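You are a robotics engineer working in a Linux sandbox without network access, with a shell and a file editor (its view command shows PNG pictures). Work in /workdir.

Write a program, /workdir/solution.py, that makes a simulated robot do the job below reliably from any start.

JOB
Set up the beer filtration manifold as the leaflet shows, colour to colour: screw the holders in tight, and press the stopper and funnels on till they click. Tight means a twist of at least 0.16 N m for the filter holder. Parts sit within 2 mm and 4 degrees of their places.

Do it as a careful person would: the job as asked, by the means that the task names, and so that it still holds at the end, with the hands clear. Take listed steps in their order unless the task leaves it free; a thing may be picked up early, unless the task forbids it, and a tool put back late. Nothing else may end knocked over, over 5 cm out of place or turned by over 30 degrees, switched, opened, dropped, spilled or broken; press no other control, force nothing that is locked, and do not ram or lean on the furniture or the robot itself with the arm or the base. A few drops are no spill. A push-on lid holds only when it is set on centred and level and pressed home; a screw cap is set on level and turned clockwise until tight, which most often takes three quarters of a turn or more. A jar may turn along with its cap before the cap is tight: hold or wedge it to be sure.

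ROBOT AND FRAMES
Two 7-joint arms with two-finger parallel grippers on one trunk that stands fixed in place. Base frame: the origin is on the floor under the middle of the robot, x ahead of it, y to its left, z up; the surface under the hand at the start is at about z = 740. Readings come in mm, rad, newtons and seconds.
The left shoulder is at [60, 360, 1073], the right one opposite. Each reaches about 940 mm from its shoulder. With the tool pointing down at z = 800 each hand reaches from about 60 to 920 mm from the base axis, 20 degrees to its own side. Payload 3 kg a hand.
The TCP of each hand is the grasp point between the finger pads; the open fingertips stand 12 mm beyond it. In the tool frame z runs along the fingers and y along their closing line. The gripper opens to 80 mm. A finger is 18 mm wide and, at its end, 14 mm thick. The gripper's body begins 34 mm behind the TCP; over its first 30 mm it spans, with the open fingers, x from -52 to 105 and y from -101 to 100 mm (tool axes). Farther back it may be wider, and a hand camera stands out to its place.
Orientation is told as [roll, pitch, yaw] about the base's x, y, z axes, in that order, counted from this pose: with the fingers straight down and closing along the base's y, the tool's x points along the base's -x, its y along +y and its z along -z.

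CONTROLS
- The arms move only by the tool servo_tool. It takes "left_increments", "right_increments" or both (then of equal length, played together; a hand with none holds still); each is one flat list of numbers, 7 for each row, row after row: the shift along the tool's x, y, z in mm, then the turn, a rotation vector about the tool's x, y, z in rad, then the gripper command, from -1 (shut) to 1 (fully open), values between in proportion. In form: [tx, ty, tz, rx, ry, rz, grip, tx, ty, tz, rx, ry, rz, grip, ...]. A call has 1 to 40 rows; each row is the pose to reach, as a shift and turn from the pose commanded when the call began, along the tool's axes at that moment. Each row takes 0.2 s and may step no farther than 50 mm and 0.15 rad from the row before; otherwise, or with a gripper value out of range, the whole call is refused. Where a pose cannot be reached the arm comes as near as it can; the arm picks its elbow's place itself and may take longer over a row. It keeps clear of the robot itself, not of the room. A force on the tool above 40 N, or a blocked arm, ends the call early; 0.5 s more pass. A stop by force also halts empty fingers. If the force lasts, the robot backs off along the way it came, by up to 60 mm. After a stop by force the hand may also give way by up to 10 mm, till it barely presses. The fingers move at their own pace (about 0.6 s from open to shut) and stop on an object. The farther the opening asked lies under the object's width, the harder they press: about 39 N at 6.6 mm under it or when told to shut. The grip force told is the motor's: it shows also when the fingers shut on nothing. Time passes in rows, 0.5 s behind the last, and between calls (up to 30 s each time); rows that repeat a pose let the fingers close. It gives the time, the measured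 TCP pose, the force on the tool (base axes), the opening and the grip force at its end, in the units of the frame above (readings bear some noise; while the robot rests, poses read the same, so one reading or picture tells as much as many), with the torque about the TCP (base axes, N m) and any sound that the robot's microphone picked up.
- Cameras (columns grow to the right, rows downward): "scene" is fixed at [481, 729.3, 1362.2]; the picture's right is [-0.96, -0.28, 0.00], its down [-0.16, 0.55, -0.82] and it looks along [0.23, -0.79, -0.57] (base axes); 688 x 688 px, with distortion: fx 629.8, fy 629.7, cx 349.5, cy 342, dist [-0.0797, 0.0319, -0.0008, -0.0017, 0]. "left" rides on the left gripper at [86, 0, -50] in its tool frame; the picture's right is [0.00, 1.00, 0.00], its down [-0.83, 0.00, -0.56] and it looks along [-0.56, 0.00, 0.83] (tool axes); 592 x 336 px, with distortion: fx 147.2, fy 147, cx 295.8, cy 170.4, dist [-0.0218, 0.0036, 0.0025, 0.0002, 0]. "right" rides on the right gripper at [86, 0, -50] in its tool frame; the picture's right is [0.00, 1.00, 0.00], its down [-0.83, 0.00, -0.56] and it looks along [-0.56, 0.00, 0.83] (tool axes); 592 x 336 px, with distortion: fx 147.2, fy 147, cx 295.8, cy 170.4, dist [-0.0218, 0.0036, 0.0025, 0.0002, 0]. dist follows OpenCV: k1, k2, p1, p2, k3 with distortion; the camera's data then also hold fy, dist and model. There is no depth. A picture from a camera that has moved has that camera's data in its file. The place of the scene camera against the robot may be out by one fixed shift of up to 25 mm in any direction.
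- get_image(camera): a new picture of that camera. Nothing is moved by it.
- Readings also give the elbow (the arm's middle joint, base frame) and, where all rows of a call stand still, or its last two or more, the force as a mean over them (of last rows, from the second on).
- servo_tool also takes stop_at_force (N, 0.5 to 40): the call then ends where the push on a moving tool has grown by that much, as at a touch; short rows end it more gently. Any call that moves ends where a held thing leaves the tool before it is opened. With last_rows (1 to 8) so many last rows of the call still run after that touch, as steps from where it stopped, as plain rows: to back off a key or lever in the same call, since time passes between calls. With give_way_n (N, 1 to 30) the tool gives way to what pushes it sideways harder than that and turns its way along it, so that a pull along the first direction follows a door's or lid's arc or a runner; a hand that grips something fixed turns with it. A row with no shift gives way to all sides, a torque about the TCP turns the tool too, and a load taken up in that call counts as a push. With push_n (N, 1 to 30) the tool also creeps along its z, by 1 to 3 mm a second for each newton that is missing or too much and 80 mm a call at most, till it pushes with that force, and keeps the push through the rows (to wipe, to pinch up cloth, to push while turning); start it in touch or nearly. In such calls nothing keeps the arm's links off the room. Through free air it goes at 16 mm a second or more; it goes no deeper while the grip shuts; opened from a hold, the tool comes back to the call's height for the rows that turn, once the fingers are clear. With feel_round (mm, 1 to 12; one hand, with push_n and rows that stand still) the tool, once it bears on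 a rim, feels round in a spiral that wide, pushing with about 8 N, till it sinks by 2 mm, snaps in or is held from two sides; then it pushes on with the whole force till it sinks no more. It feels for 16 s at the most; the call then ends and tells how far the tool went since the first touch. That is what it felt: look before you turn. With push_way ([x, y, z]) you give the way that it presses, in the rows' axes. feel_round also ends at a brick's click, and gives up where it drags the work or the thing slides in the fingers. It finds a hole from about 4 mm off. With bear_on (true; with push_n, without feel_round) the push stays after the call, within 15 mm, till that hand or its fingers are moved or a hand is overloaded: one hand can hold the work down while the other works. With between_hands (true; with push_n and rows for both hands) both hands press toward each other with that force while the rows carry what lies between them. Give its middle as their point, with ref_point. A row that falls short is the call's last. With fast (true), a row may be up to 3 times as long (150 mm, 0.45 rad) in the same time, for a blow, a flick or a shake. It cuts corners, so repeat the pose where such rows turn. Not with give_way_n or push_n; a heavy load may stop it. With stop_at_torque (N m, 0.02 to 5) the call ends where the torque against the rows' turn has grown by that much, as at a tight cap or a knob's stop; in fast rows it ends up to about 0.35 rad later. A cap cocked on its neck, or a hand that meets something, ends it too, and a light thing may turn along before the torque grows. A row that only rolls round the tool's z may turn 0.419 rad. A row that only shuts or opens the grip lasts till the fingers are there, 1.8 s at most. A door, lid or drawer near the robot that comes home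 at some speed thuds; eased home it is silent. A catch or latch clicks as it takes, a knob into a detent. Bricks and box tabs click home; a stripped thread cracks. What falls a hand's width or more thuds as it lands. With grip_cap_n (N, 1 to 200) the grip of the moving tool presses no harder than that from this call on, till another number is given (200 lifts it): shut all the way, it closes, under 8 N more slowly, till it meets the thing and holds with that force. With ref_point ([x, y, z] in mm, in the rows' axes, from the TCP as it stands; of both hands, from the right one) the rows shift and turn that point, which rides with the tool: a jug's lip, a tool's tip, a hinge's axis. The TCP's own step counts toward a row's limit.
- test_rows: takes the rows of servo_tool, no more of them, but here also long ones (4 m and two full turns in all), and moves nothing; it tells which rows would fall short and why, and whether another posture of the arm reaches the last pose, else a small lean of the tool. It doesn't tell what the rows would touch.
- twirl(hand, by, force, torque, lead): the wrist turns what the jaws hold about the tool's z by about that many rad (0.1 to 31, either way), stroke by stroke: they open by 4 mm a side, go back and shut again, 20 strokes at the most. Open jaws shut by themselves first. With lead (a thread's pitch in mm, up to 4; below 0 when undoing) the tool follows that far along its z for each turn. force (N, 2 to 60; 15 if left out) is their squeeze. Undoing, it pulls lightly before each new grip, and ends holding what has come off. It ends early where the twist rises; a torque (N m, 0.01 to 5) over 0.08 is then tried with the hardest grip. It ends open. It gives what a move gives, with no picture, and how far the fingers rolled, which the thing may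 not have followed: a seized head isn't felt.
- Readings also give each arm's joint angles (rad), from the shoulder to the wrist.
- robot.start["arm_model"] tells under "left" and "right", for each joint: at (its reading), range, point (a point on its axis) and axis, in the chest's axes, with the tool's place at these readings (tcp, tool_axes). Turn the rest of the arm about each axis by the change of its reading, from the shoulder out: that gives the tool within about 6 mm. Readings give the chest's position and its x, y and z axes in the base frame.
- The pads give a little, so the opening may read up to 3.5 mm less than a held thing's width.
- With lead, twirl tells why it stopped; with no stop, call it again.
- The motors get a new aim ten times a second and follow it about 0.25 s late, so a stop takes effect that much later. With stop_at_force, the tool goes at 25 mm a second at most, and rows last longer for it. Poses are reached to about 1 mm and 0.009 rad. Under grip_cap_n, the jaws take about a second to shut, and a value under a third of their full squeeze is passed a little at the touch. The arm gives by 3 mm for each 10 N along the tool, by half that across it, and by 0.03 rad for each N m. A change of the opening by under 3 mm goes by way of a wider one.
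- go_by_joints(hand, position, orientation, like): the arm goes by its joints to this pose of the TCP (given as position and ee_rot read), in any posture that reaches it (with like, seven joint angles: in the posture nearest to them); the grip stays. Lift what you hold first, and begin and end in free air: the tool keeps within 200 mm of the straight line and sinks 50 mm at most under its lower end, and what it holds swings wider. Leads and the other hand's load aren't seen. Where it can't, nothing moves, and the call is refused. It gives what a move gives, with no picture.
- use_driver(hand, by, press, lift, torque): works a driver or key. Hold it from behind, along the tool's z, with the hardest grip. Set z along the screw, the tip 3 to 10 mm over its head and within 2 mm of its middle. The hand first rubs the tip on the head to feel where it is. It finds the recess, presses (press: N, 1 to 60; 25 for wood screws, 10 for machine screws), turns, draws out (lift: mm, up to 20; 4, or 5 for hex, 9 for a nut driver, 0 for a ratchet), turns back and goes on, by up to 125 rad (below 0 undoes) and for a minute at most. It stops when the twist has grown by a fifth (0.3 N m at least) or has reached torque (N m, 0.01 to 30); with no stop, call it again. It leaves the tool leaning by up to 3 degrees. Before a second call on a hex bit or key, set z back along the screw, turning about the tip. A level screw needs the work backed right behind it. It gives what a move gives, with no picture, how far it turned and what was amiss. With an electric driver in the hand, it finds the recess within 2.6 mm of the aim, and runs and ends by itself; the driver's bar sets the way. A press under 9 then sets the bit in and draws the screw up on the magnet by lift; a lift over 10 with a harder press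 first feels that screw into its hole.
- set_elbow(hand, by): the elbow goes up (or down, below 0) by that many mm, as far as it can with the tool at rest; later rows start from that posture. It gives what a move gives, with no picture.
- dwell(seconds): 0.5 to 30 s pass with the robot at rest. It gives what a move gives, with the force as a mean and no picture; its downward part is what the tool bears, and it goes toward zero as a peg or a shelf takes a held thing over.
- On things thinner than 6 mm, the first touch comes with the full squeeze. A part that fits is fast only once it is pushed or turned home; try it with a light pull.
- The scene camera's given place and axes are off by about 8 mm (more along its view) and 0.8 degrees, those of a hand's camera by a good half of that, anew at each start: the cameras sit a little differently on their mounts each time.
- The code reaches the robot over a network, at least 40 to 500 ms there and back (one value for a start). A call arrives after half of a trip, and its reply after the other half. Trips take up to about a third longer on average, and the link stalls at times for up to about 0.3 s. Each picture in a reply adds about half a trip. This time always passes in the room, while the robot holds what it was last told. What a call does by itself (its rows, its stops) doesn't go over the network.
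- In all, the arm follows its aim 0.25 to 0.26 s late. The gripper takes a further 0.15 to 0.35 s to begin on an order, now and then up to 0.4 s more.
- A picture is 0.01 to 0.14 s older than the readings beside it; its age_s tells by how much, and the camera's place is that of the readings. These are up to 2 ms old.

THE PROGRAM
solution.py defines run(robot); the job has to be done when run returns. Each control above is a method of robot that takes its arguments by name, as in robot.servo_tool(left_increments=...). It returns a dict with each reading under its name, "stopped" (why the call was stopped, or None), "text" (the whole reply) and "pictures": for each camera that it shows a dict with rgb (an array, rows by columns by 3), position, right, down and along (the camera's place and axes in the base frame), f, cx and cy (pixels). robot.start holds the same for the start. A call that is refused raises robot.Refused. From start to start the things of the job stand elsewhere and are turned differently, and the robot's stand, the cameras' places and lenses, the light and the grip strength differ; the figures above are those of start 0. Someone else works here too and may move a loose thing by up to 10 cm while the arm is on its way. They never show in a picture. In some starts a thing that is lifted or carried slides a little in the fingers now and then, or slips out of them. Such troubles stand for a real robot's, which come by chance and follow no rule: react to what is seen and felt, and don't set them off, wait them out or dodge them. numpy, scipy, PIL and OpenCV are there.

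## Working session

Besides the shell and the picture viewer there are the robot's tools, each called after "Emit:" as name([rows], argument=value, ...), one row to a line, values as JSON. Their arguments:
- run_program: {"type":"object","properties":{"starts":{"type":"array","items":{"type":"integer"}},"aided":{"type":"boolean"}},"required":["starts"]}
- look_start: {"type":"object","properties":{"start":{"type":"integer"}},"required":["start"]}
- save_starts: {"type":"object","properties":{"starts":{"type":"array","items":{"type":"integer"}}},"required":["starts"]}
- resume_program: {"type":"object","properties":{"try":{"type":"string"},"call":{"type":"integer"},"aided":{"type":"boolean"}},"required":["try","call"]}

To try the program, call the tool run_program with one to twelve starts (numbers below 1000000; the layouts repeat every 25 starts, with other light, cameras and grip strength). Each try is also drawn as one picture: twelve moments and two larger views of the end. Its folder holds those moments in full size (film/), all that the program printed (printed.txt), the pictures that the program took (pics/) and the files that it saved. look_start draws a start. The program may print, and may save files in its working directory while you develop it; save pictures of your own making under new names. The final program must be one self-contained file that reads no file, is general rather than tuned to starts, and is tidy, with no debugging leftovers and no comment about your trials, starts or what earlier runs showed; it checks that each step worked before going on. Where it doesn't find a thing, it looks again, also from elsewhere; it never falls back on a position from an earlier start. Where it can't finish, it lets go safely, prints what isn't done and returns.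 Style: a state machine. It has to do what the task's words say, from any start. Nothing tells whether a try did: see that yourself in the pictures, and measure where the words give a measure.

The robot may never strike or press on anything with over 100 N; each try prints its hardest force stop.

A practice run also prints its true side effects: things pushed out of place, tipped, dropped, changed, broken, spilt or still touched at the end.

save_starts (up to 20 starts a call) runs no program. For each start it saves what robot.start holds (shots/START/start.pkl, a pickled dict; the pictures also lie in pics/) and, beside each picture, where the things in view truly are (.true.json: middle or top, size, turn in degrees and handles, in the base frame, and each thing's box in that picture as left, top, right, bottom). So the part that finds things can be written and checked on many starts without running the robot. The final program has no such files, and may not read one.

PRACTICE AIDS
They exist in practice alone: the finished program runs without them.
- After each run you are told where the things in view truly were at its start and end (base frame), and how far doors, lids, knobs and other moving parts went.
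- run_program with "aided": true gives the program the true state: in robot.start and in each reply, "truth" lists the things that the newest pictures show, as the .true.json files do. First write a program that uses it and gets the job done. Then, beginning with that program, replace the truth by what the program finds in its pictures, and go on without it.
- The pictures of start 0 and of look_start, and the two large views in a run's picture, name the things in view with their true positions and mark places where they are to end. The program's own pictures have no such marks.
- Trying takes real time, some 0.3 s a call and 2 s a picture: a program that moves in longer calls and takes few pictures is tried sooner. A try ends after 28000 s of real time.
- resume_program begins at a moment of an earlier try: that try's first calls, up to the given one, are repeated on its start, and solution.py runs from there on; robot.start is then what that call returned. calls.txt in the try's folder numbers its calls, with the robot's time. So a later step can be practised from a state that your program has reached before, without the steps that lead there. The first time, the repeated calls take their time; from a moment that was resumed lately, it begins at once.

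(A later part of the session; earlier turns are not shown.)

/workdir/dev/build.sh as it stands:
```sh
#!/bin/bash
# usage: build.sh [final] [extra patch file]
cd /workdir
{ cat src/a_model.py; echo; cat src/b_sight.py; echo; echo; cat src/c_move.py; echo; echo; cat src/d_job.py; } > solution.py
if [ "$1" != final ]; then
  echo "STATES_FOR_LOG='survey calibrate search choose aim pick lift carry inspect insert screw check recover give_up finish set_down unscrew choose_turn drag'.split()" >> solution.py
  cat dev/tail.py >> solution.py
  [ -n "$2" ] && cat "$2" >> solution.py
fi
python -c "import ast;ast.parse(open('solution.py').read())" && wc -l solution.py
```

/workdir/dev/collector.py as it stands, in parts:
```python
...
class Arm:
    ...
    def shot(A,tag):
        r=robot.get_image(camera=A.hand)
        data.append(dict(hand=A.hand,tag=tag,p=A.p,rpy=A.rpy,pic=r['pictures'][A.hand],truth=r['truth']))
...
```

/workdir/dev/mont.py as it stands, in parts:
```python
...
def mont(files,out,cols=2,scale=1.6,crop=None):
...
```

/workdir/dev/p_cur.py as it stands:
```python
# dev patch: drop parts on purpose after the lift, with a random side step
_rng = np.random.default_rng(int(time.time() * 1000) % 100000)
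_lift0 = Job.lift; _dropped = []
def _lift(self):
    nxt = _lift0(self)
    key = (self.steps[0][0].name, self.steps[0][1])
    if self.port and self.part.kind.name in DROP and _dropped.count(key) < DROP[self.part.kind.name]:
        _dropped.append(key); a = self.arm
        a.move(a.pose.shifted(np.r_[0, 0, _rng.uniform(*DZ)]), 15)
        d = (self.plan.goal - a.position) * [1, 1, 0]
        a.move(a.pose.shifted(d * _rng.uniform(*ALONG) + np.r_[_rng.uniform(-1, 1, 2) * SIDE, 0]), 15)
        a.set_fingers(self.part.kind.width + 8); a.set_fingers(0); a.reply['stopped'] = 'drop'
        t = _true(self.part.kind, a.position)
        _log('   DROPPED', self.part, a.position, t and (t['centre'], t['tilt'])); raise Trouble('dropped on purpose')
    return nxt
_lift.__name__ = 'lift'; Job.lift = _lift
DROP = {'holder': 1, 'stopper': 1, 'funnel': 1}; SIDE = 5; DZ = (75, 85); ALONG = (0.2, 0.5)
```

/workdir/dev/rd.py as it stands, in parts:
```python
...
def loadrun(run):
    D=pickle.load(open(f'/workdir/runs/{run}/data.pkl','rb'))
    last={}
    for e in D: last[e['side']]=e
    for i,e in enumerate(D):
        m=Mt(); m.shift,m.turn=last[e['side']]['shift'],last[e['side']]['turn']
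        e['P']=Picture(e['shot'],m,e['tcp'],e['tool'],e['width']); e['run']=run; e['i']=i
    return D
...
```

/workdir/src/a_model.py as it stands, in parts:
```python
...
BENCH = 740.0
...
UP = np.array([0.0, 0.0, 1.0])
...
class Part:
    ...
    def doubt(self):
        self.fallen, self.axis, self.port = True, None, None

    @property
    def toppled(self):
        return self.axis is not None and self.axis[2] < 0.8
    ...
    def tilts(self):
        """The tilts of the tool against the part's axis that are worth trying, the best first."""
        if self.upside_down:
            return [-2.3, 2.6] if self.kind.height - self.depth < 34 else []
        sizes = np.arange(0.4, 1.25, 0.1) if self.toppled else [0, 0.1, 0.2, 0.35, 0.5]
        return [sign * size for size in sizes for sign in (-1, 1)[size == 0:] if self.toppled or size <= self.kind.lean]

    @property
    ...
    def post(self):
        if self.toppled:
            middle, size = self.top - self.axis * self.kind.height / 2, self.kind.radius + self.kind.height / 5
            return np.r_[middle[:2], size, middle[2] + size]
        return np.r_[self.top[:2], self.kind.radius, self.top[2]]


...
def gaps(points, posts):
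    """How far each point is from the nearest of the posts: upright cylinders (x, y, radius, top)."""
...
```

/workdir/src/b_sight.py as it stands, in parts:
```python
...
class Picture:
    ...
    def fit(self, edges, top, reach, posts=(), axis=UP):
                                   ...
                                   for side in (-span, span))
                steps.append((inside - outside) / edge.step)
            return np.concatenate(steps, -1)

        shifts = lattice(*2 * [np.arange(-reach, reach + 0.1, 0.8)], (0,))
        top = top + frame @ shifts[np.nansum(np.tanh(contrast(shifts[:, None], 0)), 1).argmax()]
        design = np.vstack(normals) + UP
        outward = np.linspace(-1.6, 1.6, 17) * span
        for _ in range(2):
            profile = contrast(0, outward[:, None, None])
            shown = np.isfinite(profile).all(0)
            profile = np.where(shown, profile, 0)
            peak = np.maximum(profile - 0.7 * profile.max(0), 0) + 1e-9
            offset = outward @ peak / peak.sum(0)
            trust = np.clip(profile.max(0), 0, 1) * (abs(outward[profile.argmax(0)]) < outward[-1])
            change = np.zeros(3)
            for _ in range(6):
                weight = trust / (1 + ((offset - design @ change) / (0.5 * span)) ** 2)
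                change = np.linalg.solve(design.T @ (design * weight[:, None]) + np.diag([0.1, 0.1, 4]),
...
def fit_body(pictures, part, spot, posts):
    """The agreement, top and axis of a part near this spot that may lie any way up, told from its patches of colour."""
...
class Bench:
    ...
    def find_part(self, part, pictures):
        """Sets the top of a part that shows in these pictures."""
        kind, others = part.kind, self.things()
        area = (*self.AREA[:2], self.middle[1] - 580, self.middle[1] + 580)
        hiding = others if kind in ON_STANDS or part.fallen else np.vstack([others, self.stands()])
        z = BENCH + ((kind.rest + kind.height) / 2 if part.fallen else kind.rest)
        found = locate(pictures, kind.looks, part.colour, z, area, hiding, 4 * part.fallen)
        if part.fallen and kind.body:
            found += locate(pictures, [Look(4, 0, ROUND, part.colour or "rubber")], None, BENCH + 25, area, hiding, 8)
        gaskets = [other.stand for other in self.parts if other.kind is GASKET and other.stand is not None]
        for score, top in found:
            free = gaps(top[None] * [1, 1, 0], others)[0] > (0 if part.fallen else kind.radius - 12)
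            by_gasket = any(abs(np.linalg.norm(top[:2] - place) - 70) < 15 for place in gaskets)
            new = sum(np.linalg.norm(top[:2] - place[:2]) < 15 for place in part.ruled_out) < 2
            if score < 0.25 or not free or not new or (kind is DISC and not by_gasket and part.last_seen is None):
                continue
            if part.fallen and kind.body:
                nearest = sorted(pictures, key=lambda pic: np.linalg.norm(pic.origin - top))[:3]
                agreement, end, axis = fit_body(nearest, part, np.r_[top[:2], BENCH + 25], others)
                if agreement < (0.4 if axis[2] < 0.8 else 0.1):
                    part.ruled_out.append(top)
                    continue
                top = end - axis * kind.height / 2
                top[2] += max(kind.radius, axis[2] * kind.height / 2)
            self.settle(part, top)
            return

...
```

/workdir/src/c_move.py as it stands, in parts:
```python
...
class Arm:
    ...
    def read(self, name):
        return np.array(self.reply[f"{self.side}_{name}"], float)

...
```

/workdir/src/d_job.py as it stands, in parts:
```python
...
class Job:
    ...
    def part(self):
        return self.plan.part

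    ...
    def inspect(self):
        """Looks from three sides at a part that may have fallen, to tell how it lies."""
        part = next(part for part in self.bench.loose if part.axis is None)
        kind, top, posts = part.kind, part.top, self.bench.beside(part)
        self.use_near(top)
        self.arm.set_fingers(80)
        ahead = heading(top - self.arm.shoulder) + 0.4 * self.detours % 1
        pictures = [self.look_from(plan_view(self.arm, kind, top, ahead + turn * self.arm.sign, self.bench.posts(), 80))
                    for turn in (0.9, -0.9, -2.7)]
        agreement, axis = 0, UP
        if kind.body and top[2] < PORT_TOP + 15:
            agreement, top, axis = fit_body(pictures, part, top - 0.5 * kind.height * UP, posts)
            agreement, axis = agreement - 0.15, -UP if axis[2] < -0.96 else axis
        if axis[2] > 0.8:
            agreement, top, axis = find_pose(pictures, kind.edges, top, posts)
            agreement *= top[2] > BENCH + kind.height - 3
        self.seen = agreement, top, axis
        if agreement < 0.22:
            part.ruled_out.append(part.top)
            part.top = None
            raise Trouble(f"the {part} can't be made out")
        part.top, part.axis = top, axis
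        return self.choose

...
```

```bash
cd /workdir && grep -v "^      #" runs/021_start3/log.txt | sed -n '8,60p' | cut -c1-220; grep -v "^      #" runs/021_start4/log.txt | grep -A9 DROPPED | cut -c1-220
```

```text
   seen blue holder 0.77 at [662.4 342.8 792. ]  true-d [-0.4  0.2] top-d 0.0 tilt 0 [662.0, 343.0, 769.0] cd [ 0.4 -0.2  0. ]
   plan blue holder left c0.4 pick [662.4 342.8 789. ] y0.00 t0.00 place [560.3 134.9 837. ] y-0.16 t0.00
[pick] t117 #67 blue holder blue left
   seen blue holder 0.83 at [662.5 343.  792. ]  true-d [-0.5  0. ] top-d 0.0 tilt 0 [662.0, 343.0, 769.0] cd [ 0.5 -0.   0. ]
[lift] t131 #77 blue holder blue left
   SLID blue holder [-23.7   4.9 103.8] tilt 0 tooltilt 0.00
   SLID blue holder [-23.8   4.9 103.7] tilt 0 tooltilt 0.00
   DROPPED blue holder [614.1 252.  893.7] ([637.0, 257.0, 769.0], 0)
[recover] t142 #82 blue holder blue left
[choose] t146 #85 blue holder blue left
[search] t146 #85 blue holder blue left
   middle [560.09, 39.85] -0.23 [('blue holder', array([509.3, 221.5, 789.7])), ('red holder', array([636. , 255.9, 792. ])), ('stopper', array([668. , 151.9, 770. ])), ('disc', array([ 736. , -244.1,  760.5])), ('disc',
   cpu 4.2
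[choose] t173 #101 blue holder blue left
[inspect] t173 #101 blue holder blue left
   seen blue holder 0.57 at [508.6 221.2 740. ] [[-0.0, -0.0, -1.0]] true-d [0.4 0.8] top-d 46.0 tilt 180 [509.0, 222.0, 763.0] cd [-0.4 -0.8  0. ]
   cpu 7.9
[choose] t189 #110 blue holder blue left
[choose_turn] t189 #110 blue holder blue left
   test every row is in reach None
   plan blue holder left c35.3 pick [505.7 220.3 757.7] y-2.83 t0.84 place [378.8 220.3 769.5] y0.00 t-0.53
[pick] t189 #111 blue holder  left
   seen blue holder 0.05 at [500.9 216.9 740. ]  true-d [8.1 4.1] top-d 46.0 tilt 180 [509.0, 221.0, 763.0] cd [ -8.1  -4.1 -46. ]
[lift] t213 #119 blue holder  left
[carry] t215 #120 blue holder  left
[set_down] t230 #125 blue holder  left
   SLID blue holder [ 17.4   1.4 -50.3] tilt 59 tooltilt -0.52
[choose] t242 #128 blue holder  left
[inspect] t242 #128 blue holder  left
   !! Trouble the blue holder can't be made out
   seen blue holder 0.00 at [371.3 221.2 771.3] [[0.09, 0.32, 0.94]] true-d [-15.3  -0.2] top-d 25.7 tilt 59 [356.0, 221.0, 761.0] cd [ 13.1  -7.2 -11.4]
[recover] t264 #141 blue holder  left
[choose] t278 #143 blue holder  left
[search] t278 #143 blue holder  left
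   middle [560.09, 39.85] -0.23 [('blue holder', array([867.3,  94.3, 789.6])), ('red holder', array([636. , 255.9, 792. ])), ('stopper', array([668. , 151.9, 770. ])), ('disc', array([ 736. , -244.1,  760.5])), ('disc',
   cpu 3.6
[choose] t292 #150 blue holder  left
[inspect] t292 #150 blue holder  left
   !! Trouble the blue holder can't be made out
   seen blue holder 0.00 at [904.4  92.  720.6] [[-0.07, 0.07, 1.0]] true-d [-267.4  165. ] top-d 71.4 tilt 0 [637.0, 257.0, 769.0] cd [ 269.  -166.6  -71.3]
[recover] t307 #159 blue holder  left
[choose] t321 #161 blue holder  left
[search] t321 #161 blue holder  left
   middle [560.09, 39.85] -0.23 [('blue holder', array([873.4,  94.8, 789. ])), ('red holder', array([636. , 255.9, 792. ])), ('stopper', array([668. , 151.9, 770. ])), ('disc', array([ 736. , -244.1,  760.5])), ('disc',
   cpu 3.6
[choose] t330 #167 blue holder  left
[inspect] t330 #167 blue holder  left
   !! Trouble the blue holder can't be made out
   seen blue holder 0.00 at [890.5  82.7 727.1] [[-0.45, -0.45, 0.77]] true-d [-253.5  174.3] top-d 64.9 tilt 0 [637.0, 257.0, 769.0] cd [ 263.9 -163.9  -59.5]
[recover] t344 #176 blue holder  left
[choose] t358 #178 blue holder  left
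[search] t358 #178 blue holder  left
   middle [560.09, 39.85] -0.23 [('blue holder', array([874.7,  96.5, 789. ])), ('red holder', array([636. , 255.9, 792. ])), ('stopper', array([668. , 151.9, 770. ])), ('disc', array([ 736. , -244.1,  760.5])), ('disc',
   DROPPED blue holder [579.3 251.3 896.6] ([610.0, 280.0, 760.0], 59)
[recover] t153 #84 blue holder blue left
[choose] t157 #87 blue holder blue left
[search] t157 #87 blue holder blue left
   middle [610.03, 89.99] -0.16 [('blue holder', array([609.3, 280.3, 785.4])), ('red holder', array([512., 226., 792.])), ('stopper', array([444., -58., 770.])), ('disc', array([ 716. , -190. ,  760.5])), ('disc', array
   cpu 5.7
[choose] t194 #109 blue holder blue left
[inspect] t194 #109 blue holder blue left
   seen blue holder 0.48 at [625.1 293.3 774.2] [[0.67, 0.53, 0.52]] true-d [-15.1 -13.3] top-d 25.8 tilt 59 [610.0, 280.0, 760.0] cd [-0.2  1.   2.3]
   cpu 7.0
```

```bash
cd /workdir && grep -v "^      #" runs/021_start3/log.txt | sed -n '61,70p' | cut -c1-220; cd dev; python - <<'E'
from rd import *
D=loadrun('021_start3')
print([(i,e['state']) for i,e in enumerate(D)][22:])
mont([D[i]['P'].shot['rgb'][...,::-1].copy() for i in (31,34,len(D)-3,len(D)-1)],'a.png',2,1.1)
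E
```

```text
   cpu 3.1
[choose] t368 #185 blue holder  left
[inspect] t368 #185 blue holder  left
   seen blue holder 0.34 at [826.5 104.1 857.6] [[-0.06, -0.51, 0.86]] true-d [-189.5  152.9] top-d -65.6 tilt 0 [637.0, 257.0, 769.0] cd [ 190.9 -141.3   68.8]
   cpu 10.4
[choose] t382 #194 blue holder  left
   !! Stuck there is no way to bring the holder to the blue port
[give_up] t382 #194  blue left
[(22, 'search'), (23, 'search'), (24, 'search'), (25, 'inspect'), (26, 'inspect'), (27, 'inspect'), (28, 'pick'), (29, 'inspect'), (30, 'inspect'), (31, 'inspect'), (32, 'search'), (33, 'search'), (34, 'inspect'), (35, 'inspect'), (36, 'inspect'), (37, 'search'), (38, 'search'), (39, 'inspect'), (40, 'inspect'), (41, 'inspect'), (42, 'search'), (43, 'search'), (44, 'inspect'), (45, 'inspect'), (46, 'inspect')]
```

View /workdir/dev/a.png

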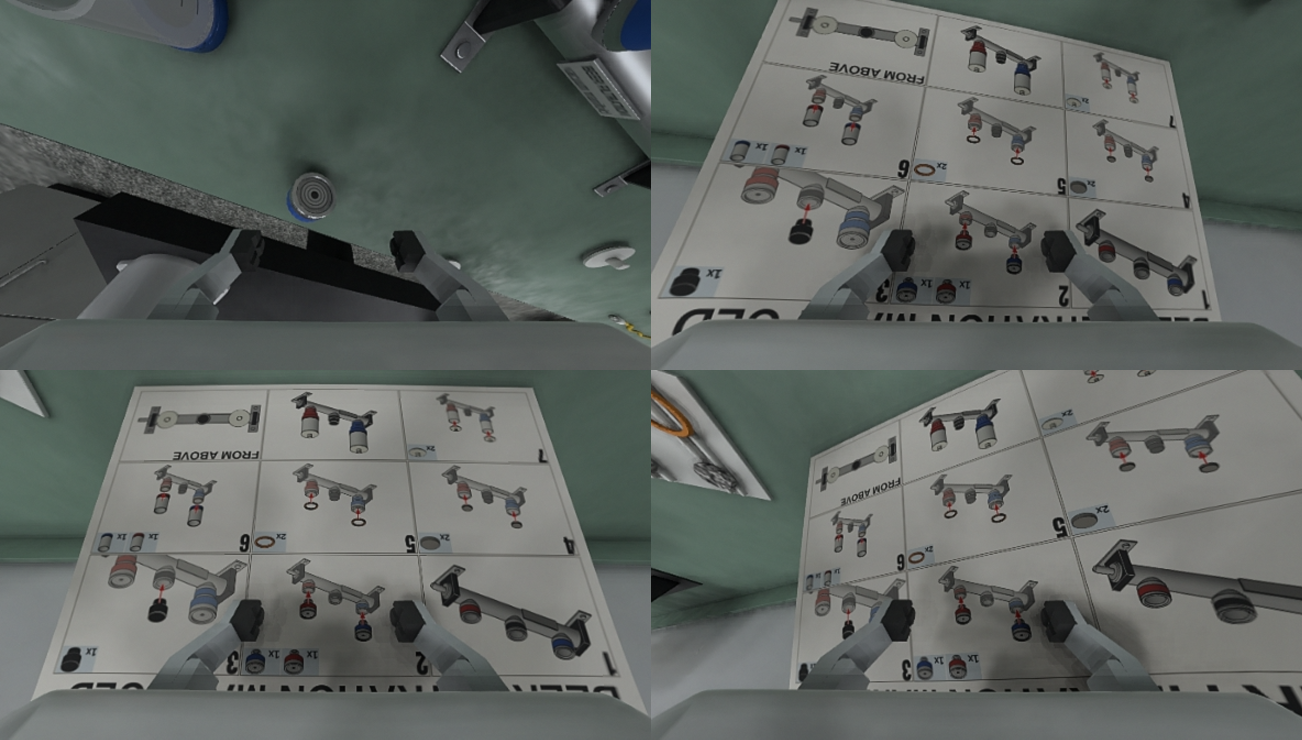

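```bash
cd /workdir && python - <<'E'
def sub(s, a, b, n=1):
    assert s.count(a) >= 1, a
    return s.replace(a, b, n)
s = open('src/a_model.py').read()
s = sub(s, '''        sizes = np.arange(0.4, 1.25, 0.1) if self.toppled else [0, 0.1, 0.2, 0.35, 0.5]
        return [sign * size for size in sizes for sign in (-1, 1)[size == 0:] if self.toppled or size <= self.kind.lean]
''', '''        if self.toppled:
            return [sign * size for size in np.arange(0.4, 1.25, 0.1) for sign in (-1, 1)]
        return [tilt for tilt in (0, -0.1, 0.1, -0.2, 0.2, -0.35, 0.35, -0.5, 0.5) if abs(tilt) <= self.kind.lean]
''')
s = sub(s, '''        self.fallen, self.axis, self.port = True, None, None
''', '''        self.fallen, self.axis, self.port = True, None, None
        if self.top is not None:
            self.last_seen = self.top
''')
open('src/a_model.py', 'w').write(s)
s = open('src/b_sight.py').read()
s = sub(s, '''            free = gaps(top[None] * [1, 1, 0], others)[0] > (0 if part.fallen else kind.radius - 12)
''', '''            spot = np.r_[top[:2], BENCH + 25]
            free = gaps(top[None] * [1, 1, 0], others)[0] > (0 if part.fallen else kind.radius - 12)
            free &= gaps(spot[None], self.leaflet)[0] > 0
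''')
s = sub(s, "fit_body(nearest, part, np.r_[top[:2], BENCH + 25], others)", "fit_body(nearest, part, spot, others)")
s = sub(s, "(0.4 if axis[2] < 0.8 else 0.1)", "(0.35 if axis[2] < 0.8 else 0.12)")
open('src/b_sight.py', 'w').write(s)
s = open('src/d_job.py').read()
s = sub(s, '''            agreement, top, axis = fit_body(pictures, part, top - 0.5 * kind.height * UP, posts)
''', '''            for _ in range(2):
                agreement, top, axis = fit_body(pictures, part, top - axis * kind.height / 2, posts)
''')
open('src/d_job.py', 'w').write(s)
E
dev/build.sh dev dev/p_cur.py
```

```text
1472 solution.py
```

Emit:
run_program(starts=[3,4,5], aided=true)

```text
start 3: the program ran to its end; ended at 191 s after 107 calls; force stops 0; side effects: none; picture: runs/022_start3/film.png
truly, at the start (base frame, mm): sintered disc middle [738.0, -247.0, 757.0], turned -123.0 degrees; gasket ring middle [679.0, -209.0, 755.0], turned -123.0 degrees; funnel lid middle [313.0, -51.0, 752.0], turned 147.0 degrees; sintered disc middle [692.0, -318.0, 757.0], turned -123.0 degrees; gasket ring middle [633.0, -280.0, 755.0], turned -123.0 degrees; funnel lid middle [464.0, -264.0, 752.0], turned -163.0 degrees; filter holder middle [662.0, 343.0, 769.0], turned -106.0 degrees; filter funnel middle [459.0, 360.0, 779.0], turned 19.0 degrees; filter holder middle [637.0, 257.0, 769.0], turned -106.0 degrees; filter funnel middle [623.0, -52.0, 779.0], turned -55.0 degrees; rubber stopper middle [668.0, 151.0, 755.0], turned -21.0 degrees; drying board middle [685.0, -264.0, 746.0], turned -123.0 degrees; socket block middle [650.0, 300.0, 752.0], turned -106.0 degrees
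truly, at the end (base frame, mm): sintered disc middle [738.0, -247.0, 757.0], turned -123.0 degrees; gasket ring middle [679.0, -209.0, 755.0], turned -123.0 degrees; funnel lid middle [313.0, -51.0, 752.0], turned 147.0 degrees; sintered disc middle [692.0, -318.0, 757.0], turned -123.0 degrees; gasket ring middle [633.0, -280.0, 755.0], turned -123.0 degrees; funnel lid middle [464.0, -264.0, 752.0], turned -163.0 degrees; filter holder middle [662.0, 343.0, 769.0], turned -106.0 degrees; filter funnel middle [459.0, 360.0, 779.0], turned 19.0 degrees; filter holder middle [637.0, 257.0, 769.0], turned -106.0 degrees; filter funnel middle [623.0, -52.0, 779.0], turned -55.0 degrees; rubber stopper middle [668.0, 151.0, 755.0], turned -21.0 degrees; air filter middle [415.0, 645.0, 769.0], turned -90.0 degrees; stirrer motor middle [530.0, 670.0, 778.0], turned -90.0 degrees; hose plug middle [356.0, -658.0, 748.0], turned 0.0 degrees; air filter middle [415.0, 700.0, 769.0], turned -90.0 degrees; socket block middle [650.0, 300.0, 752.0], turned -106.0 degrees
not found: disc, disc, gasket
Not done: holder at the blue port, holder at the red port, stopper at the black port, disc at the blue port, disc at the red port, gasket at the blue port, gasket at the red port, funnel at the blue port, funnel at the red port, lid at the blue port, lid at the red port

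start 4: the program ran to its end; ended at 211 s after 109 calls; force stops 0; side effects: none; picture: runs/022_start4/film.png
truly, at the start (base frame, mm): sintered disc middle [715.0, -195.0, 757.0], turned -82.0 degrees; gasket ring middle [646.0, -205.0, 755.0], turned -82.0 degrees; funnel lid middle [522.0, -104.0, 752.0], turned 71.0 degrees; sintered disc middle [727.0, -279.0, 757.0], turned -82.0 degrees; gasket ring middle [658.0, -288.0, 755.0], turned -82.0 degrees; funnel lid middle [406.0, -165.0, 752.0], turned -112.0 degrees; filter holder middle [559.0, 302.0, 769.0], turned -122.0 degrees; filter funnel middle [673.0, 127.0, 779.0], turned -4.0 degrees; filter holder middle [511.0, 226.0, 769.0], turned -122.0 degrees; filter funnel middle [476.0, 12.0, 779.0], turned 7.0 degrees; rubber stopper middle [444.0, -62.0, 755.0], turned -104.0 degrees; socket block middle [535.0, 264.0, 752.0], turned -122.0 degrees; drying board middle [687.0, -242.0, 746.0], turned -82.0 degrees
truly, at the end (base frame, mm): sintered disc middle [715.0, -195.0, 757.0], turned -82.0 degrees; gasket ring middle [646.0, -205.0, 755.0], turned -82.0 degrees; funnel lid middle [522.0, -104.0, 752.0], turned 71.0 degrees; sintered disc middle [727.0, -279.0, 757.0], turned -82.0 degrees; gasket ring middle [658.0, -288.0, 755.0], turned -82.0 degrees; funnel lid middle [406.0, -165.0, 752.0], turned -112.0 degrees; filter holder middle [559.0, 302.0, 769.0], turned -122.0 degrees; filter funnel middle [673.0, 127.0, 779.0], turned -4.0 degrees; filter holder middle [511.0, 226.0, 769.0], turned -122.0 degrees; filter funnel middle [476.0, 12.0, 779.0], turned 7.0 degrees; rubber stopper middle [444.0, -62.0, 755.0], turned -104.0 degrees; hose plug middle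 [406.0, -608.0, 748.0], turned 0.0 degrees; socket block middle [535.0, 264.0, 752.0], turned -122.0 degrees; hose plug middle [466.0, -648.0, 748.0], turned 0.0 degrees; air filter middle [465.0, 695.0, 769.0], turned -90.0 degrees; stirrer motor middle [580.0, 720.0, 778.0], turned -90.0 degrees
not found: disc, disc
Not done: holder at the blue port, holder at the red port, stopper at the black port, disc at the blue port, disc at the red port, gasket at the blue port, gasket at the red port, funnel at the blue port, funnel at the red port, lid at the blue port, lid at the red port

start 5: the program ran to its end; ended at 231 s after 112 calls; force stops 0; side effects: none; picture: runs/022_start5/film.png
truly, at the start (base frame, mm): sintered disc middle [714.0, -211.0, 757.0], turned -81.0 degrees; gasket ring middle [645.0, -223.0, 755.0], turned -81.0 degrees; funnel lid middle [468.0, -163.0, 752.0], turned 121.0 degrees; sintered disc middle [727.0, -294.0, 757.0], turned -81.0 degrees; gasket ring middle [658.0, -305.0, 755.0], turned -81.0 degrees; funnel lid middle [521.0, -289.0, 752.0], turned -25.0 degrees; filter holder middle [549.0, 390.0, 769.0], turned -84.0 degrees; filter funnel middle [566.0, 28.0, 779.0], turned -155.0 degrees; filter holder middle [557.0, 300.0, 769.0], turned -84.0 degrees; filter funnel middle [721.0, 4.0, 779.0], turned -161.0 degrees; rubber stopper middle [406.0, 226.0, 755.0], turned -157.0 degrees; socket block middle [553.0, 345.0, 752.0], turned -84.0 degrees; drying board middle [686.0, -258.0, 746.0], turned -81.0 degrees; manifold leaflet middle [922.0, -30.0, 873.0], turned -90.0 degrees; air filter middle [465.0, 645.0, 769.0], turned -90.0 degrees; stirrer motor middle [580.0, 670.0, 778.0], turned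 -90.0 degrees
truly, at the end (base frame, mm): gasket ring middle [645.0, -223.0, 755.0], turned -81.0 degrees; funnel lid middle [468.0, -163.0, 752.0], turned 121.0 degrees; sintered disc middle [727.0, -294.0, 757.0], turned -81.0 degrees; gasket ring middle [658.0, -305.0, 755.0], turned -81.0 degrees; funnel lid middle [521.0, -289.0, 752.0], turned -25.0 degrees; filter holder middle [549.0, 390.0, 769.0], turned -84.0 degrees; filter funnel middle [566.0, 28.0, 779.0], turned -155.0 degrees; filter holder middle [557.0, 300.0, 769.0], turned -84.0 degrees; filter funnel middle [721.0, 4.0, 779.0], turned -161.0 degrees; rubber stopper middle [406.0, 226.0, 755.0], turned -157.0 degrees; socket block middle [553.0, 345.0, 752.0], turned -84.0 degrees; air filter middle [465.0, 645.0, 769.0], turned -90.0 degrees; hose plug middle [406.0, -658.0, 748.0], turned 0.0 degrees; air filter middle [465.0, 700.0, 769.0], turned -90.0 degrees; stirrer motor middle [580.0, 670.0, 778.0], turned -90.0 degrees; hose plug middle [466.0, -698.0, 748.0], turned 0.0 degrees
not found: disc, disc
Not done: holder at the blue port, holder at the red port, stopper at the black port, disc at the blue port, disc at the red port, gasket at the blue port, gasket at the red port, funnel at the blue port, funnel at the red port, lid at the blue port, lid at the red port
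```

```bash
cd /workdir && python - <<'E'
def sub(s, a, b, n=1):
    assert s.count(a) >= 1, a
    return s.replace(a, b, n)
s = open('src/b_sight.py').read()
s = sub(s, '''            free &= gaps(spot[None], self.leaflet)[0] > 0
''', '''            free &= part.last_seen is None or gaps(spot[None], self.leaflet)[0] > 0
''')
open('src/b_sight.py', 'w').write(s)
E
dev/build.sh dev dev/p_cur.py
```

```text
1472 solution.py
```

Emit:
run_program(starts=[3,4,5], aided=true)

```text
start 3: the program ran to its end; ended at 207 s after 114 calls; force stops 0; side effects: none; picture: runs/023_start3/film.png
truly, at the start (base frame, mm): sintered disc middle [738.0, -247.0, 757.0], turned -123.0 degrees; gasket ring middle [679.0, -209.0, 755.0], turned -123.0 degrees; funnel lid middle [313.0, -51.0, 752.0], turned 147.0 degrees; sintered disc middle [692.0, -318.0, 757.0], turned -123.0 degrees; gasket ring middle [633.0, -280.0, 755.0], turned -123.0 degrees; funnel lid middle [464.0, -264.0, 752.0], turned -163.0 degrees; filter holder middle [662.0, 343.0, 769.0], turned -106.0 degrees; filter funnel middle [459.0, 360.0, 779.0], turned 19.0 degrees; filter holder middle [637.0, 257.0, 769.0], turned -106.0 degrees; filter funnel middle [623.0, -52.0, 779.0], turned -55.0 degrees; rubber stopper middle [668.0, 151.0, 755.0], turned -21.0 degrees; drying board middle [685.0, -264.0, 746.0], turned -123.0 degrees; socket block middle [650.0, 300.0, 752.0], turned -106.0 degrees
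truly, at the end (base frame, mm): sintered disc middle [738.0, -247.0, 757.0], turned -123.0 degrees; gasket ring middle [679.0, -209.0, 755.0], turned -123.0 degrees; funnel lid middle [313.0, -51.0, 752.0], turned 147.0 degrees; sintered disc middle [692.0, -318.0, 757.0], turned -123.0 degrees; gasket ring middle [633.0, -280.0, 755.0], turned -123.0 degrees; funnel lid middle [464.0, -264.0, 752.0], turned -163.0 degrees; filter holder middle [567.0, 262.0, 763.0], turned -84.0 degrees; filter funnel middle [459.0, 360.0, 779.0], turned 19.0 degrees; filter holder middle [637.0, 257.0, 769.0], turned -106.0 degrees; filter funnel middle [623.0, -52.0, 779.0], turned -55.0 degrees; rubber stopper middle [668.0, 151.0, 755.0], turned -21.0 degrees; air filter middle [415.0, 645.0, 769.0], turned -90.0 degrees; stirrer motor middle [530.0, 670.0, 778.0], turned -90.0 degrees; hose plug middle [356.0, -658.0, 748.0], turned 0.0 degrees; air filter middle [415.0, 700.0, 769.0], turned -90.0 degrees; socket block middle [650.0, 300.0, 752.0], turned -106.0 degrees
lift: dropped on purpose
there is no way to stand the blue holder up
Not done: holder at the blue port, holder at the red port, stopper at the black port, disc at the blue port, disc at the red port, gasket at the blue port, gasket at the red port, funnel at the blue port, funnel at the red port, lid at the blue port, lid at the red port

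start 4: the program ran to its end; ended at 216 s after 113 calls; force stops 0; side effects: none; picture: runs/023_start4/film.png
truly, at the start (base frame, mm): sintered disc middle [715.0, -195.0, 757.0], turned -82.0 degrees; gasket ring middle [646.0, -205.0, 755.0], turned -82.0 degrees; funnel lid middle [522.0, -104.0, 752.0], turned 71.0 degrees; sintered disc middle [727.0, -279.0, 757.0], turned -82.0 degrees; gasket ring middle [658.0, -288.0, 755.0], turned -82.0 degrees; funnel lid middle [406.0, -165.0, 752.0], turned -112.0 degrees; filter holder middle [559.0, 302.0, 769.0], turned -122.0 degrees; filter funnel middle [673.0, 127.0, 779.0], turned -4.0 degrees; filter holder middle [511.0, 226.0, 769.0], turned -122.0 degrees; filter funnel middle [476.0, 12.0, 779.0], turned 7.0 degrees; rubber stopper middle [444.0, -62.0, 755.0], turned -104.0 degrees; socket block middle [535.0, 264.0, 752.0], turned -122.0 degrees; drying board middle [687.0, -242.0, 746.0], turned -82.0 degrees
truly, at the end (base frame, mm): sintered disc middle [715.0, -195.0, 757.0], turned -82.0 degrees; gasket ring middle [646.0, -205.0, 755.0], turned -82.0 degrees; funnel lid middle [522.0, -104.0, 752.0], turned 71.0 degrees; sintered disc middle [727.0, -279.0, 757.0], turned -82.0 degrees; gasket ring middle [658.0, -288.0, 755.0], turned -82.0 degrees; funnel lid middle [406.0, -165.0, 752.0], turned -112.0 degrees; filter holder middle [702.0, 240.0, 763.0], turned 159.0 degrees; filter funnel middle [698.0, 183.0, 779.0], turned -6.0 degrees; filter holder middle [511.0, 226.0, 769.0], turned -121.0 degrees; filter funnel middle [476.0, 12.0, 779.0], turned 7.0 degrees; rubber stopper middle [444.0, -62.0, 755.0], turned -104.0 degrees; hose plug middle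 [406.0, -608.0, 748.0], turned 0.0 degrees; socket block middle [534.0, 265.0, 752.0], turned -121.0 degrees; hose plug middle [466.0, -648.0, 748.0], turned 0.0 degrees; air filter middle [465.0, 695.0, 769.0], turned -90.0 degrees; stirrer motor middle [580.0, 720.0, 778.0], turned -90.0 degrees
lift: dropped on purpose
there is no way to stand the blue holder up
Not done: holder at the blue port, holder at the red port, stopper at the black port, disc at the blue port, disc at the red port, gasket at the blue port, gasket at the red port, funnel at the blue port, funnel at the red port, lid at the blue port, lid at the red port

start 5: the program ran to its end; ended at 1534 s after 684 calls; force stops 0; side effects: none; picture: runs/023_start5/film.png
truly, at the start (base frame, mm): sintered disc middle [714.0, -211.0, 757.0], turned -81.0 degrees; gasket ring middle [645.0, -223.0, 755.0], turned -81.0 degrees; funnel lid middle [468.0, -163.0, 752.0], turned 121.0 degrees; sintered disc middle [727.0, -294.0, 757.0], turned -81.0 degrees; gasket ring middle [658.0, -305.0, 755.0], turned -81.0 degrees; funnel lid middle [521.0, -289.0, 752.0], turned -25.0 degrees; filter holder middle [549.0, 390.0, 769.0], turned -84.0 degrees; filter funnel middle [566.0, 28.0, 779.0], turned -155.0 degrees; filter holder middle [557.0, 300.0, 769.0], turned -84.0 degrees; filter funnel middle [721.0, 4.0, 779.0], turned -161.0 degrees; rubber stopper middle [406.0, 226.0, 755.0], turned -157.0 degrees; socket block middle [553.0, 345.0, 752.0], turned -84.0 degrees; drying board middle [686.0, -258.0, 746.0], turned -81.0 degrees; manifold leaflet middle [922.0, -30.0, 873.0], turned -90.0 degrees; air filter middle [465.0, 645.0, 769.0], turned -90.0 degrees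; stirrer motor middle [580.0, 670.0, 778.0], turned -90.0 degrees
truly, at the end (base frame, mm): sintered disc middle [610.0, -55.0, 841.0], turned -72.0 degrees; gasket ring middle [610.0, -55.0, 843.0], turned -72.0 degrees; funnel lid middle [468.0, -163.0, 752.0], turned 121.0 degrees; sintered disc middle [610.0, 135.0, 841.0], turned -63.0 degrees; gasket ring middle [610.0, 136.0, 843.0], turned -62.0 degrees; funnel lid middle [521.0, -289.0, 752.0], turned -25.0 degrees; filter holder middle [610.0, 135.0, 817.0], turned -12.0 degrees; filter funnel middle [380.0, 103.0, 767.0], turned 138.0 degrees; filter holder middle [610.0, -55.0, 817.0], turned -79.0 degrees; filter funnel middle [721.0, 4.0, 779.0], turned -161.0 degrees; rubber stopper middle [610.0, 40.0, 813.0], turned -148.0 degrees; socket block middle [553.0, 345.0, 752.0], turned -84.0 degrees; hose plug middle [406.0, -658.0, 748.0], turned 0.0 degrees; hose plug middle [466.0, -698.0, 748.0], turned 0.0 degrees; sparger tube middle [685.0, 695.0, 829.0], turned -90.0 degrees; drying board middle [686.0, -258.0, 746.0], turned -81.0 degrees
lift: dropped on purpose
lift: dropped on purpose
lift: dropped on purpose
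lift: dropped on purpose
pick: the fingers missed the blue funnel
carry: the right arm can't get to its place
carry: the right arm can't get to its place
carry: the right arm can't get to its place
carry: the right arm can't get to its place
carry: the right arm can't get to its place
carry: the right arm can't get to its place
carry: the right arm can't get to its place
carry: the right arm can't get to its place
carry: the right arm can't get to its place
carry: the right arm can't get to its place
carry: the right arm can't get to its place
Not done: gasket at the blue port, funnel at the blue port, funnel at the red port, lid at the blue port, lid at the red port
```

```bash
cd /workdir && for s in 3 4; do grep -A9 DROPPED runs/023_start$s/log.txt >/dev/null; grep -E "DROPPED|seen.*\]\]|test" runs/023_start$s/log.txt | cut -c1-200; done; echo; grep -E "DROPPED|seen.*\]\]|test|!!|pat|\[set_d|plan.*t-?[01]\.[3-9]|SLID.*tilt [1-9]" runs/023_start5/log.txt | cut -c1-200 | head -48; grep -n -B12 -m1 "can't get to its" runs/023_start5/log.txt | cut -c1-220
```

```text
   DROPPED blue holder [619.6 257.3 896.1] ([637.0, 257.0, 769.0], 0)
   seen blue holder 0.59 at [567.1 262.1 740.2] [[-0.0, -0.0, -1.0]] true-d [-0.1 -0.1] top-d 45.8 tilt 180 [567.0, 262.0, 763.0] cd [0.1 0.1 0.2]
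   test right hand would fall short: row 4, 5, 6, 7, 8, 9, 10, 11, 12, 13, 14, 15, 16 (row 4: the arm would meet the other arm; short by 70.0 mm and 0.297 rad 'row 4, 5, 6, 7, 8, 9, 10, 11, 12, 13, 1
   test right hand would fall short: row 4, 5, 6, 7, 8, 9, 10, 11, 12, 13, 14, 15, 16, 17, 18, 19, 20, 21, 22, 23, 24 (row 4: the arm would meet the other arm 'row 4, 5, 6, 7, 8, 9, 10, 11, 12, 13, 1
   test right hand would fall short: row 4, 5, 6, 7, 8, 9, 10, 11, 12, 13, 14, 15, 16 (row 4: the arm would meet the other arm; short by 70.0 mm and 0.297 rad 'row 4, 5, 6, 7, 8, 9, 10, 11, 12, 13, 1
   test right hand would fall short: row 4, 5, 6, 7, 8, 9, 10, 11, 12, 13, 14, 15, 16, 17, 18, 19, 20, 21, 22, 23, 24 (row 4: the arm would meet the other arm 'row 4, 5, 6, 7, 8, 9, 10, 11, 12, 13, 1
   test right hand would fall short: row 4, 5, 6, 7, 8, 9, 10, 11, 12, 13, 14, 15, 16 (row 4: the arm would meet the other arm; short by 70.0 mm and 0.297 rad 'row 4, 5, 6, 7, 8, 9, 10, 11, 12, 13, 1
   test right hand would fall short: row 4, 5, 6, 7, 8, 9, 10, 11, 12, 13, 14, 15, 16 (row 4: the arm would meet the other arm; short by 70.0 mm and 0.297 rad 'row 4, 5, 6, 7, 8, 9, 10, 11, 12, 13, 1
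   DROPPED blue holder [587.2 252.5 903.3] ([511.0, 226.0, 769.0], 0)
   seen blue holder 0.60 at [701.3 239.8 740.5] [[-0.0, -0.0, -1.0]] true-d [0.7 0.2] top-d 45.5 tilt 180 [702.0, 240.0, 763.0] cd [-0.7 -0.2  0.5]

   DROPPED blue holder [565.8 318.  895.7] ([557.0, 300.0, 769.0], 0)
   seen blue holder 0.59 at [686.8 550.2 740.1] [[-0.0, -0.0, -1.0]] true-d [0.2 0.8] top-d 45.9 tilt 180 [687.0, 551.0, 763.0] cd [-0.2 -0.8  0.1]
   test every row is in reach None
   plan blue holder left c30.5 pick [688.6 547.8 757.7] y-0.94 t0.84 place [393.2 340.  769.5] y0.00 t-0.53
[set_down] t262 #123 blue holder  left
   SLID blue holder [ 17.5   0.  -49.6] tilt 59 tooltilt -0.53
   seen blue holder 0.48 at [390.6 339.  774.8] [[0.84, -0.02, 0.54]] true-d [-20.6   1. ] top-d 21.2 tilt 59 [370.0, 340.0, 761.0] cd [ 1.2 -0.6  1.5]
   test every row is in reach None
   plan blue holder left c15.4 pick [379.9 339.2 770.2] y-0.02 t0.51 place [443.2 100.6 774.5] y-0.31 t-0.50
[set_down] t348 #152 blue holder  left
   seen blue holder 0.82 at [447.3 100.7 786. ] [[0.0, 0.0, 1.0]] true-d [-0.3  0.3] top-d 0.0 tilt 0 [447.0, 101.0, 763.0] cd [ 0.3 -0.3 -0. ]
   pat blue holder 0.6 true-d [ 0. -0.] top-d 0.0 tilt 0
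   DROPPED red holder [567.5 198.4 897.7] ([567.0, 198.0, 763.0], 0)
   seen red holder 0.84 at [567.3 198.1 786.1] [[0.0, -0.0, 1.0]] true-d [-0.3 -0.1] top-d -0.1 tilt 0 [567.0, 198.0, 763.0] cd [0.3 0.1 0.1]
   pat red holder 0.5 true-d [ 0. -0.] top-d 0.0 tilt 0
   DROPPED stopper [457.4 174.5 882.5] ([457.0, 175.0, 755.0], 0)
   seen stopper 0.89 at [457.2 174.9 769.7] [[0.0, 0.0, 1.0]] true-d [-0.2  0.1] top-d 0.3 tilt 0 [457.0, 175.0, 755.0] cd [ 0.2 -0.1 -0.3]
   pat stopper 0.4 true-d [ 0. -0.] top-d 0.0 tilt 0
   pat disc 0.3 true-d [ 0. -0.] top-d 0.4 tilt 0
   pat disc 0.3 true-d [ 0. -0.] top-d 0.4 tilt 0
   pat gasket 0.5 true-d [0. 1.] top-d 0.0 tilt 0
   pat gasket 0.5 true-d [ 0. -0.] top-d 0.0 tilt 0
   DROPPED blue funnel [586.8  82.9 924.2] ([721.0, 4.0, 779.0], 0)
   seen blue funnel 0.29 at [305.3  38.5 784.5] [[-0.8, -0.56, 0.22]] true-d [84.7 59.5] top-d 22.5 tilt 91 [390.0, 98.0, 768.0] cd [-53.5 -37.6   8. ]
   test left hand would fall short: row 13, 14, 15 (row 13: joint 7 at its end (1 is at the shoulder); short by 24.0 mm and 0.454 rad; another posture of the  'row 13, 14, 15 (row 13: joint 7 at its 
   test left hand would fall short: row 13, 14, 15 (row 13: joint 7 at its end (1 is at the shoulder); short by 29.0 mm and 0.454 rad; another posture of the  'row 13, 14, 15 (row 13: joint 7 at its 
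   test left hand would fall short: row 13, 14, 15 (row 13: joint 7 at its end (1 is at the shoulder); short by 31.0 mm and 0.454 rad; another posture of the  'row 13, 14, 15 (row 13: joint 7 at its 
   test left hand would fall short: row 13, 14, 15 (row 13: joint 7 at its end (1 is at the shoulder); short by 22.0 mm and 0.454 rad; another posture of the  'row 13, 14, 15 (row 13: joint 7 at its 
   test left hand would fall short: row 13, 14, 15 (row 13: joint 7 at its end (1 is at the shoulder); short by 29.0 mm and 0.454 rad; another posture of the  'row 13, 14, 15 (row 13: joint 7 at its 
   test left hand would fall short: row 13, 14, 15 (row 13: joint 7 at its end (1 is at the shoulder); short by 21.0 mm and 0.454 rad; another posture of the  'row 13, 14, 15 (row 13: joint 7 at its 
   test left hand would fall short: row 13, 14, 15 (row 13: joint 7 at its end (1 is at the shoulder); short by 27.0 mm and 0.489 rad; another posture of the  'row 13, 14, 15 (row 13: joint 7 at its 
   test every row is in reach None
   plan blue funnel left c30.4 pick [316.9  46.7 784. ] y-2.53 t0.65 place [407.5 100.8 804.1] y-0.31 t-0.70
   !! Trouble the fingers missed the blue funnel
   seen blue funnel 0.30 at [401.6 128.5 766.9] [[0.66, 0.74, -0.14]] true-d [-11.6 -30.5] top-d 40.1 tilt 91 [390.0, 98.0, 768.0] cd [-14.    1.6   4.4]
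   test left hand would fall short: row 4, 5, 6, 7, 8, 9, 10, 11, 12, 13, 14 (row 4: joint 2, 7 at its end (1 is at the shoulder); short by 5.0 mm and 0.628 r 'row 4, 5, 6, 7, 8, 9, 10, 11, 12, 13, 1
   test left hand would fall short: row 4, 5, 6, 7, 8, 9, 10, 11, 12, 13, 14 (row 4: joint 2, 7 at its end (1 is at the shoulder); short by 5.0 mm and 0.628 r 'row 4, 5, 6, 7, 8, 9, 10, 11, 12, 13, 1
   test left hand would fall short: row 4, 5, 6, 7, 8, 9, 10, 11, 12, 13, 14 (row 4: joint 2, 7 at its end (1 is at the shoulder); short by 5.0 mm and 0.628 r 'row 4, 5, 6, 7, 8, 9, 10, 11, 12, 13, 1
   test left hand would fall short: row 4, 5, 6, 7, 8, 9, 10, 11, 12, 13, 14 (row 4: joint 2, 7 at its end (1 is at the shoulder); short by 5.0 mm and 0.628 r 'row 4, 5, 6, 7, 8, 9, 10, 11, 12, 13, 1
   test left hand would fall short: row 4, 5, 6, 7, 8, 9, 10, 11, 12, 13, 14 (row 4: joint 2, 7 at its end (1 is at the shoulder); short by 5.0 mm and 0.628 r 'row 4, 5, 6, 7, 8, 9, 10, 11, 12, 13, 1
   test left hand would fall short: row 4, 5, 6, 7, 8, 9, 10, 11, 12, 13, 14 (row 4: joint 2, 7 at its end (1 is at the shoulder); short by 5.0 mm and 0.628 r 'row 4, 5, 6, 7, 8, 9, 10, 11, 12, 13, 1
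   test left hand would fall short: row 4, 5, 6, 7, 8, 9, 10, 11, 12, 13, 14 (row 4: joint 2, 7 at its end (1 is at the shoulder); short by 5.0 mm and 0.681 r 'row 4, 5, 6, 7, 8, 9, 10, 11, 12, 13, 1
   test left hand would fall short: row 4, 5, 6, 7, 8, 9, 10, 11, 12, 13, 14 (row 4: joint 2, 7 at its end (1 is at the shoulder); short by 5.0 mm and 0.681 r 'row 4, 5, 6, 7, 8, 9, 10, 11, 12, 13, 1
   test left hand would fall short: row 4, 5, 6, 7, 8, 9, 10, 11, 12, 13, 14 (row 4: joint 2, 7 at its end (1 is at the shoulder); short by 5.0 mm and 0.681 r 'row 4, 5, 6, 7, 8, 9, 10, 11, 12, 13, 1
   test left hand would fall short: row 4, 5, 6, 7, 8, 9, 10, 11, 12, 13, 14 (row 4: joint 2, 7 at its end (1 is at the shoulder); short by 5.0 mm and 0.681 r 'row 4, 5, 6, 7, 8, 9, 10, 11, 12, 13, 1
   test left hand would fall short: row 4, 5, 6, 7, 8, 9, 10, 11, 12, 13, 14 (row 4: joint 2, 7 at its end (1 is at the shoulder); short by 5.0 mm and 0.681 r 'row 4, 5, 6, 7, 8, 9, 10, 11, 12, 13, 1
   test left hand would fall short: row 4, 5, 6, 7, 8, 9, 10, 11, 12, 13, 14 (row 4: joint 2, 7 at its end (1 is at the shoulder); short by 5.0 mm and 0.681 r 'row 4, 5, 6, 7, 8, 9, 10, 11, 12, 13, 1
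   test left hand would fall short: row 4, 5, 6, 7, 8, 9, 10, 11, 12, 13, 14 (row 4: joint 2, 7 at its end (1 is at the shoulder); short by 5.0 mm and 0.733 r 'row 4, 5, 6, 7, 8, 9, 10, 11, 12, 13, 1
703-      #588 t1403 servo r n3 {'grip_cap_n': 200} p[392.3 117.9 771.8] r[0.003, 0.812, 0.845] F[-0.6 -0.9  0.7] w51.8  
704-   seen blue funnel 0.07 at [403.8 124.9 758.6]  true-d [-24.8 -21.9] top-d 48.4 tilt 91 [379.0, 103.0, 767.0] cd [ 24.8  21.9 -47.4]
705-[lift] t1403 #588 blue funnel  right
706-      #589 t1406 servo r n8 {'stop_at_force': 10} p[391.8 118.9 801.9] r[0.003, 0.812, 0.845] F[-0.3 -0.3 -0.4] w51.8  
707-[carry] t1406 #589 blue funnel  right
708-      #590 t1410 servo r n13  p[391.8 118.2 926.3] r[0.0, 0.817, 0.841] F[0.  0.1 0.6] w51.8  
709-      #591 t1411 servo r n18  p[391.8 118.2 926.3] r[0.003, 0.808, 0.845] F[-0.4 -0.8 -0.6] w51.8  ['right hand out of reach, approached as far as the arm can: row 2 (row 2: the arm would meet the other arm; short by
710-      #592 t1412 servo r n18  p[391.7 118.1 926.1] r[0.003, 0.808, 0.845] F[ 0.4  0.6 -0.4] w51.8  ['right hand out of reach, approached as far as the arm can: row 2 (row 2: the arm would meet the other arm; short by
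711-      #593 t1413 servo r n18  p[391.7 118.1 926.2] r[0.003, 0.808, 0.845] F[ 0.6  0.8 -0.1] w51.8  ['right hand out of reach, approached as far as the arm can: row 2 (row 2: the arm would meet the other arm; short by
712-      #594 t1415 servo r n18  p[391.7 118.1 926.2] r[0.003, 0.808, 0.845] F[-0.3  0.   0.4] w51.8  ['right hand out of reach, approached as far as the arm can: row 2 (row 2: the arm would meet the other arm; short by
713-      #595 t1416 servo r n18  p[391.7 118.1 926.2] r[0.003, 0.808, 0.845] F[0.4 0.5 0.6] w51.8  ['right hand out of reach, approached as far as the arm can: row 2 (row 2: the arm would meet the other arm; short by 1.
714-      #596 t1417 servo r n18  p[391.7 118.1 926.2] r[0.003, 0.808, 0.845] F[-0.2 -0.2  0.1] w51.8  ['right hand out of reach, approached as far as the arm can: row 2 (row 2: the arm would meet the other arm; short by
715:   !! Trouble the right arm can't get to its place
```

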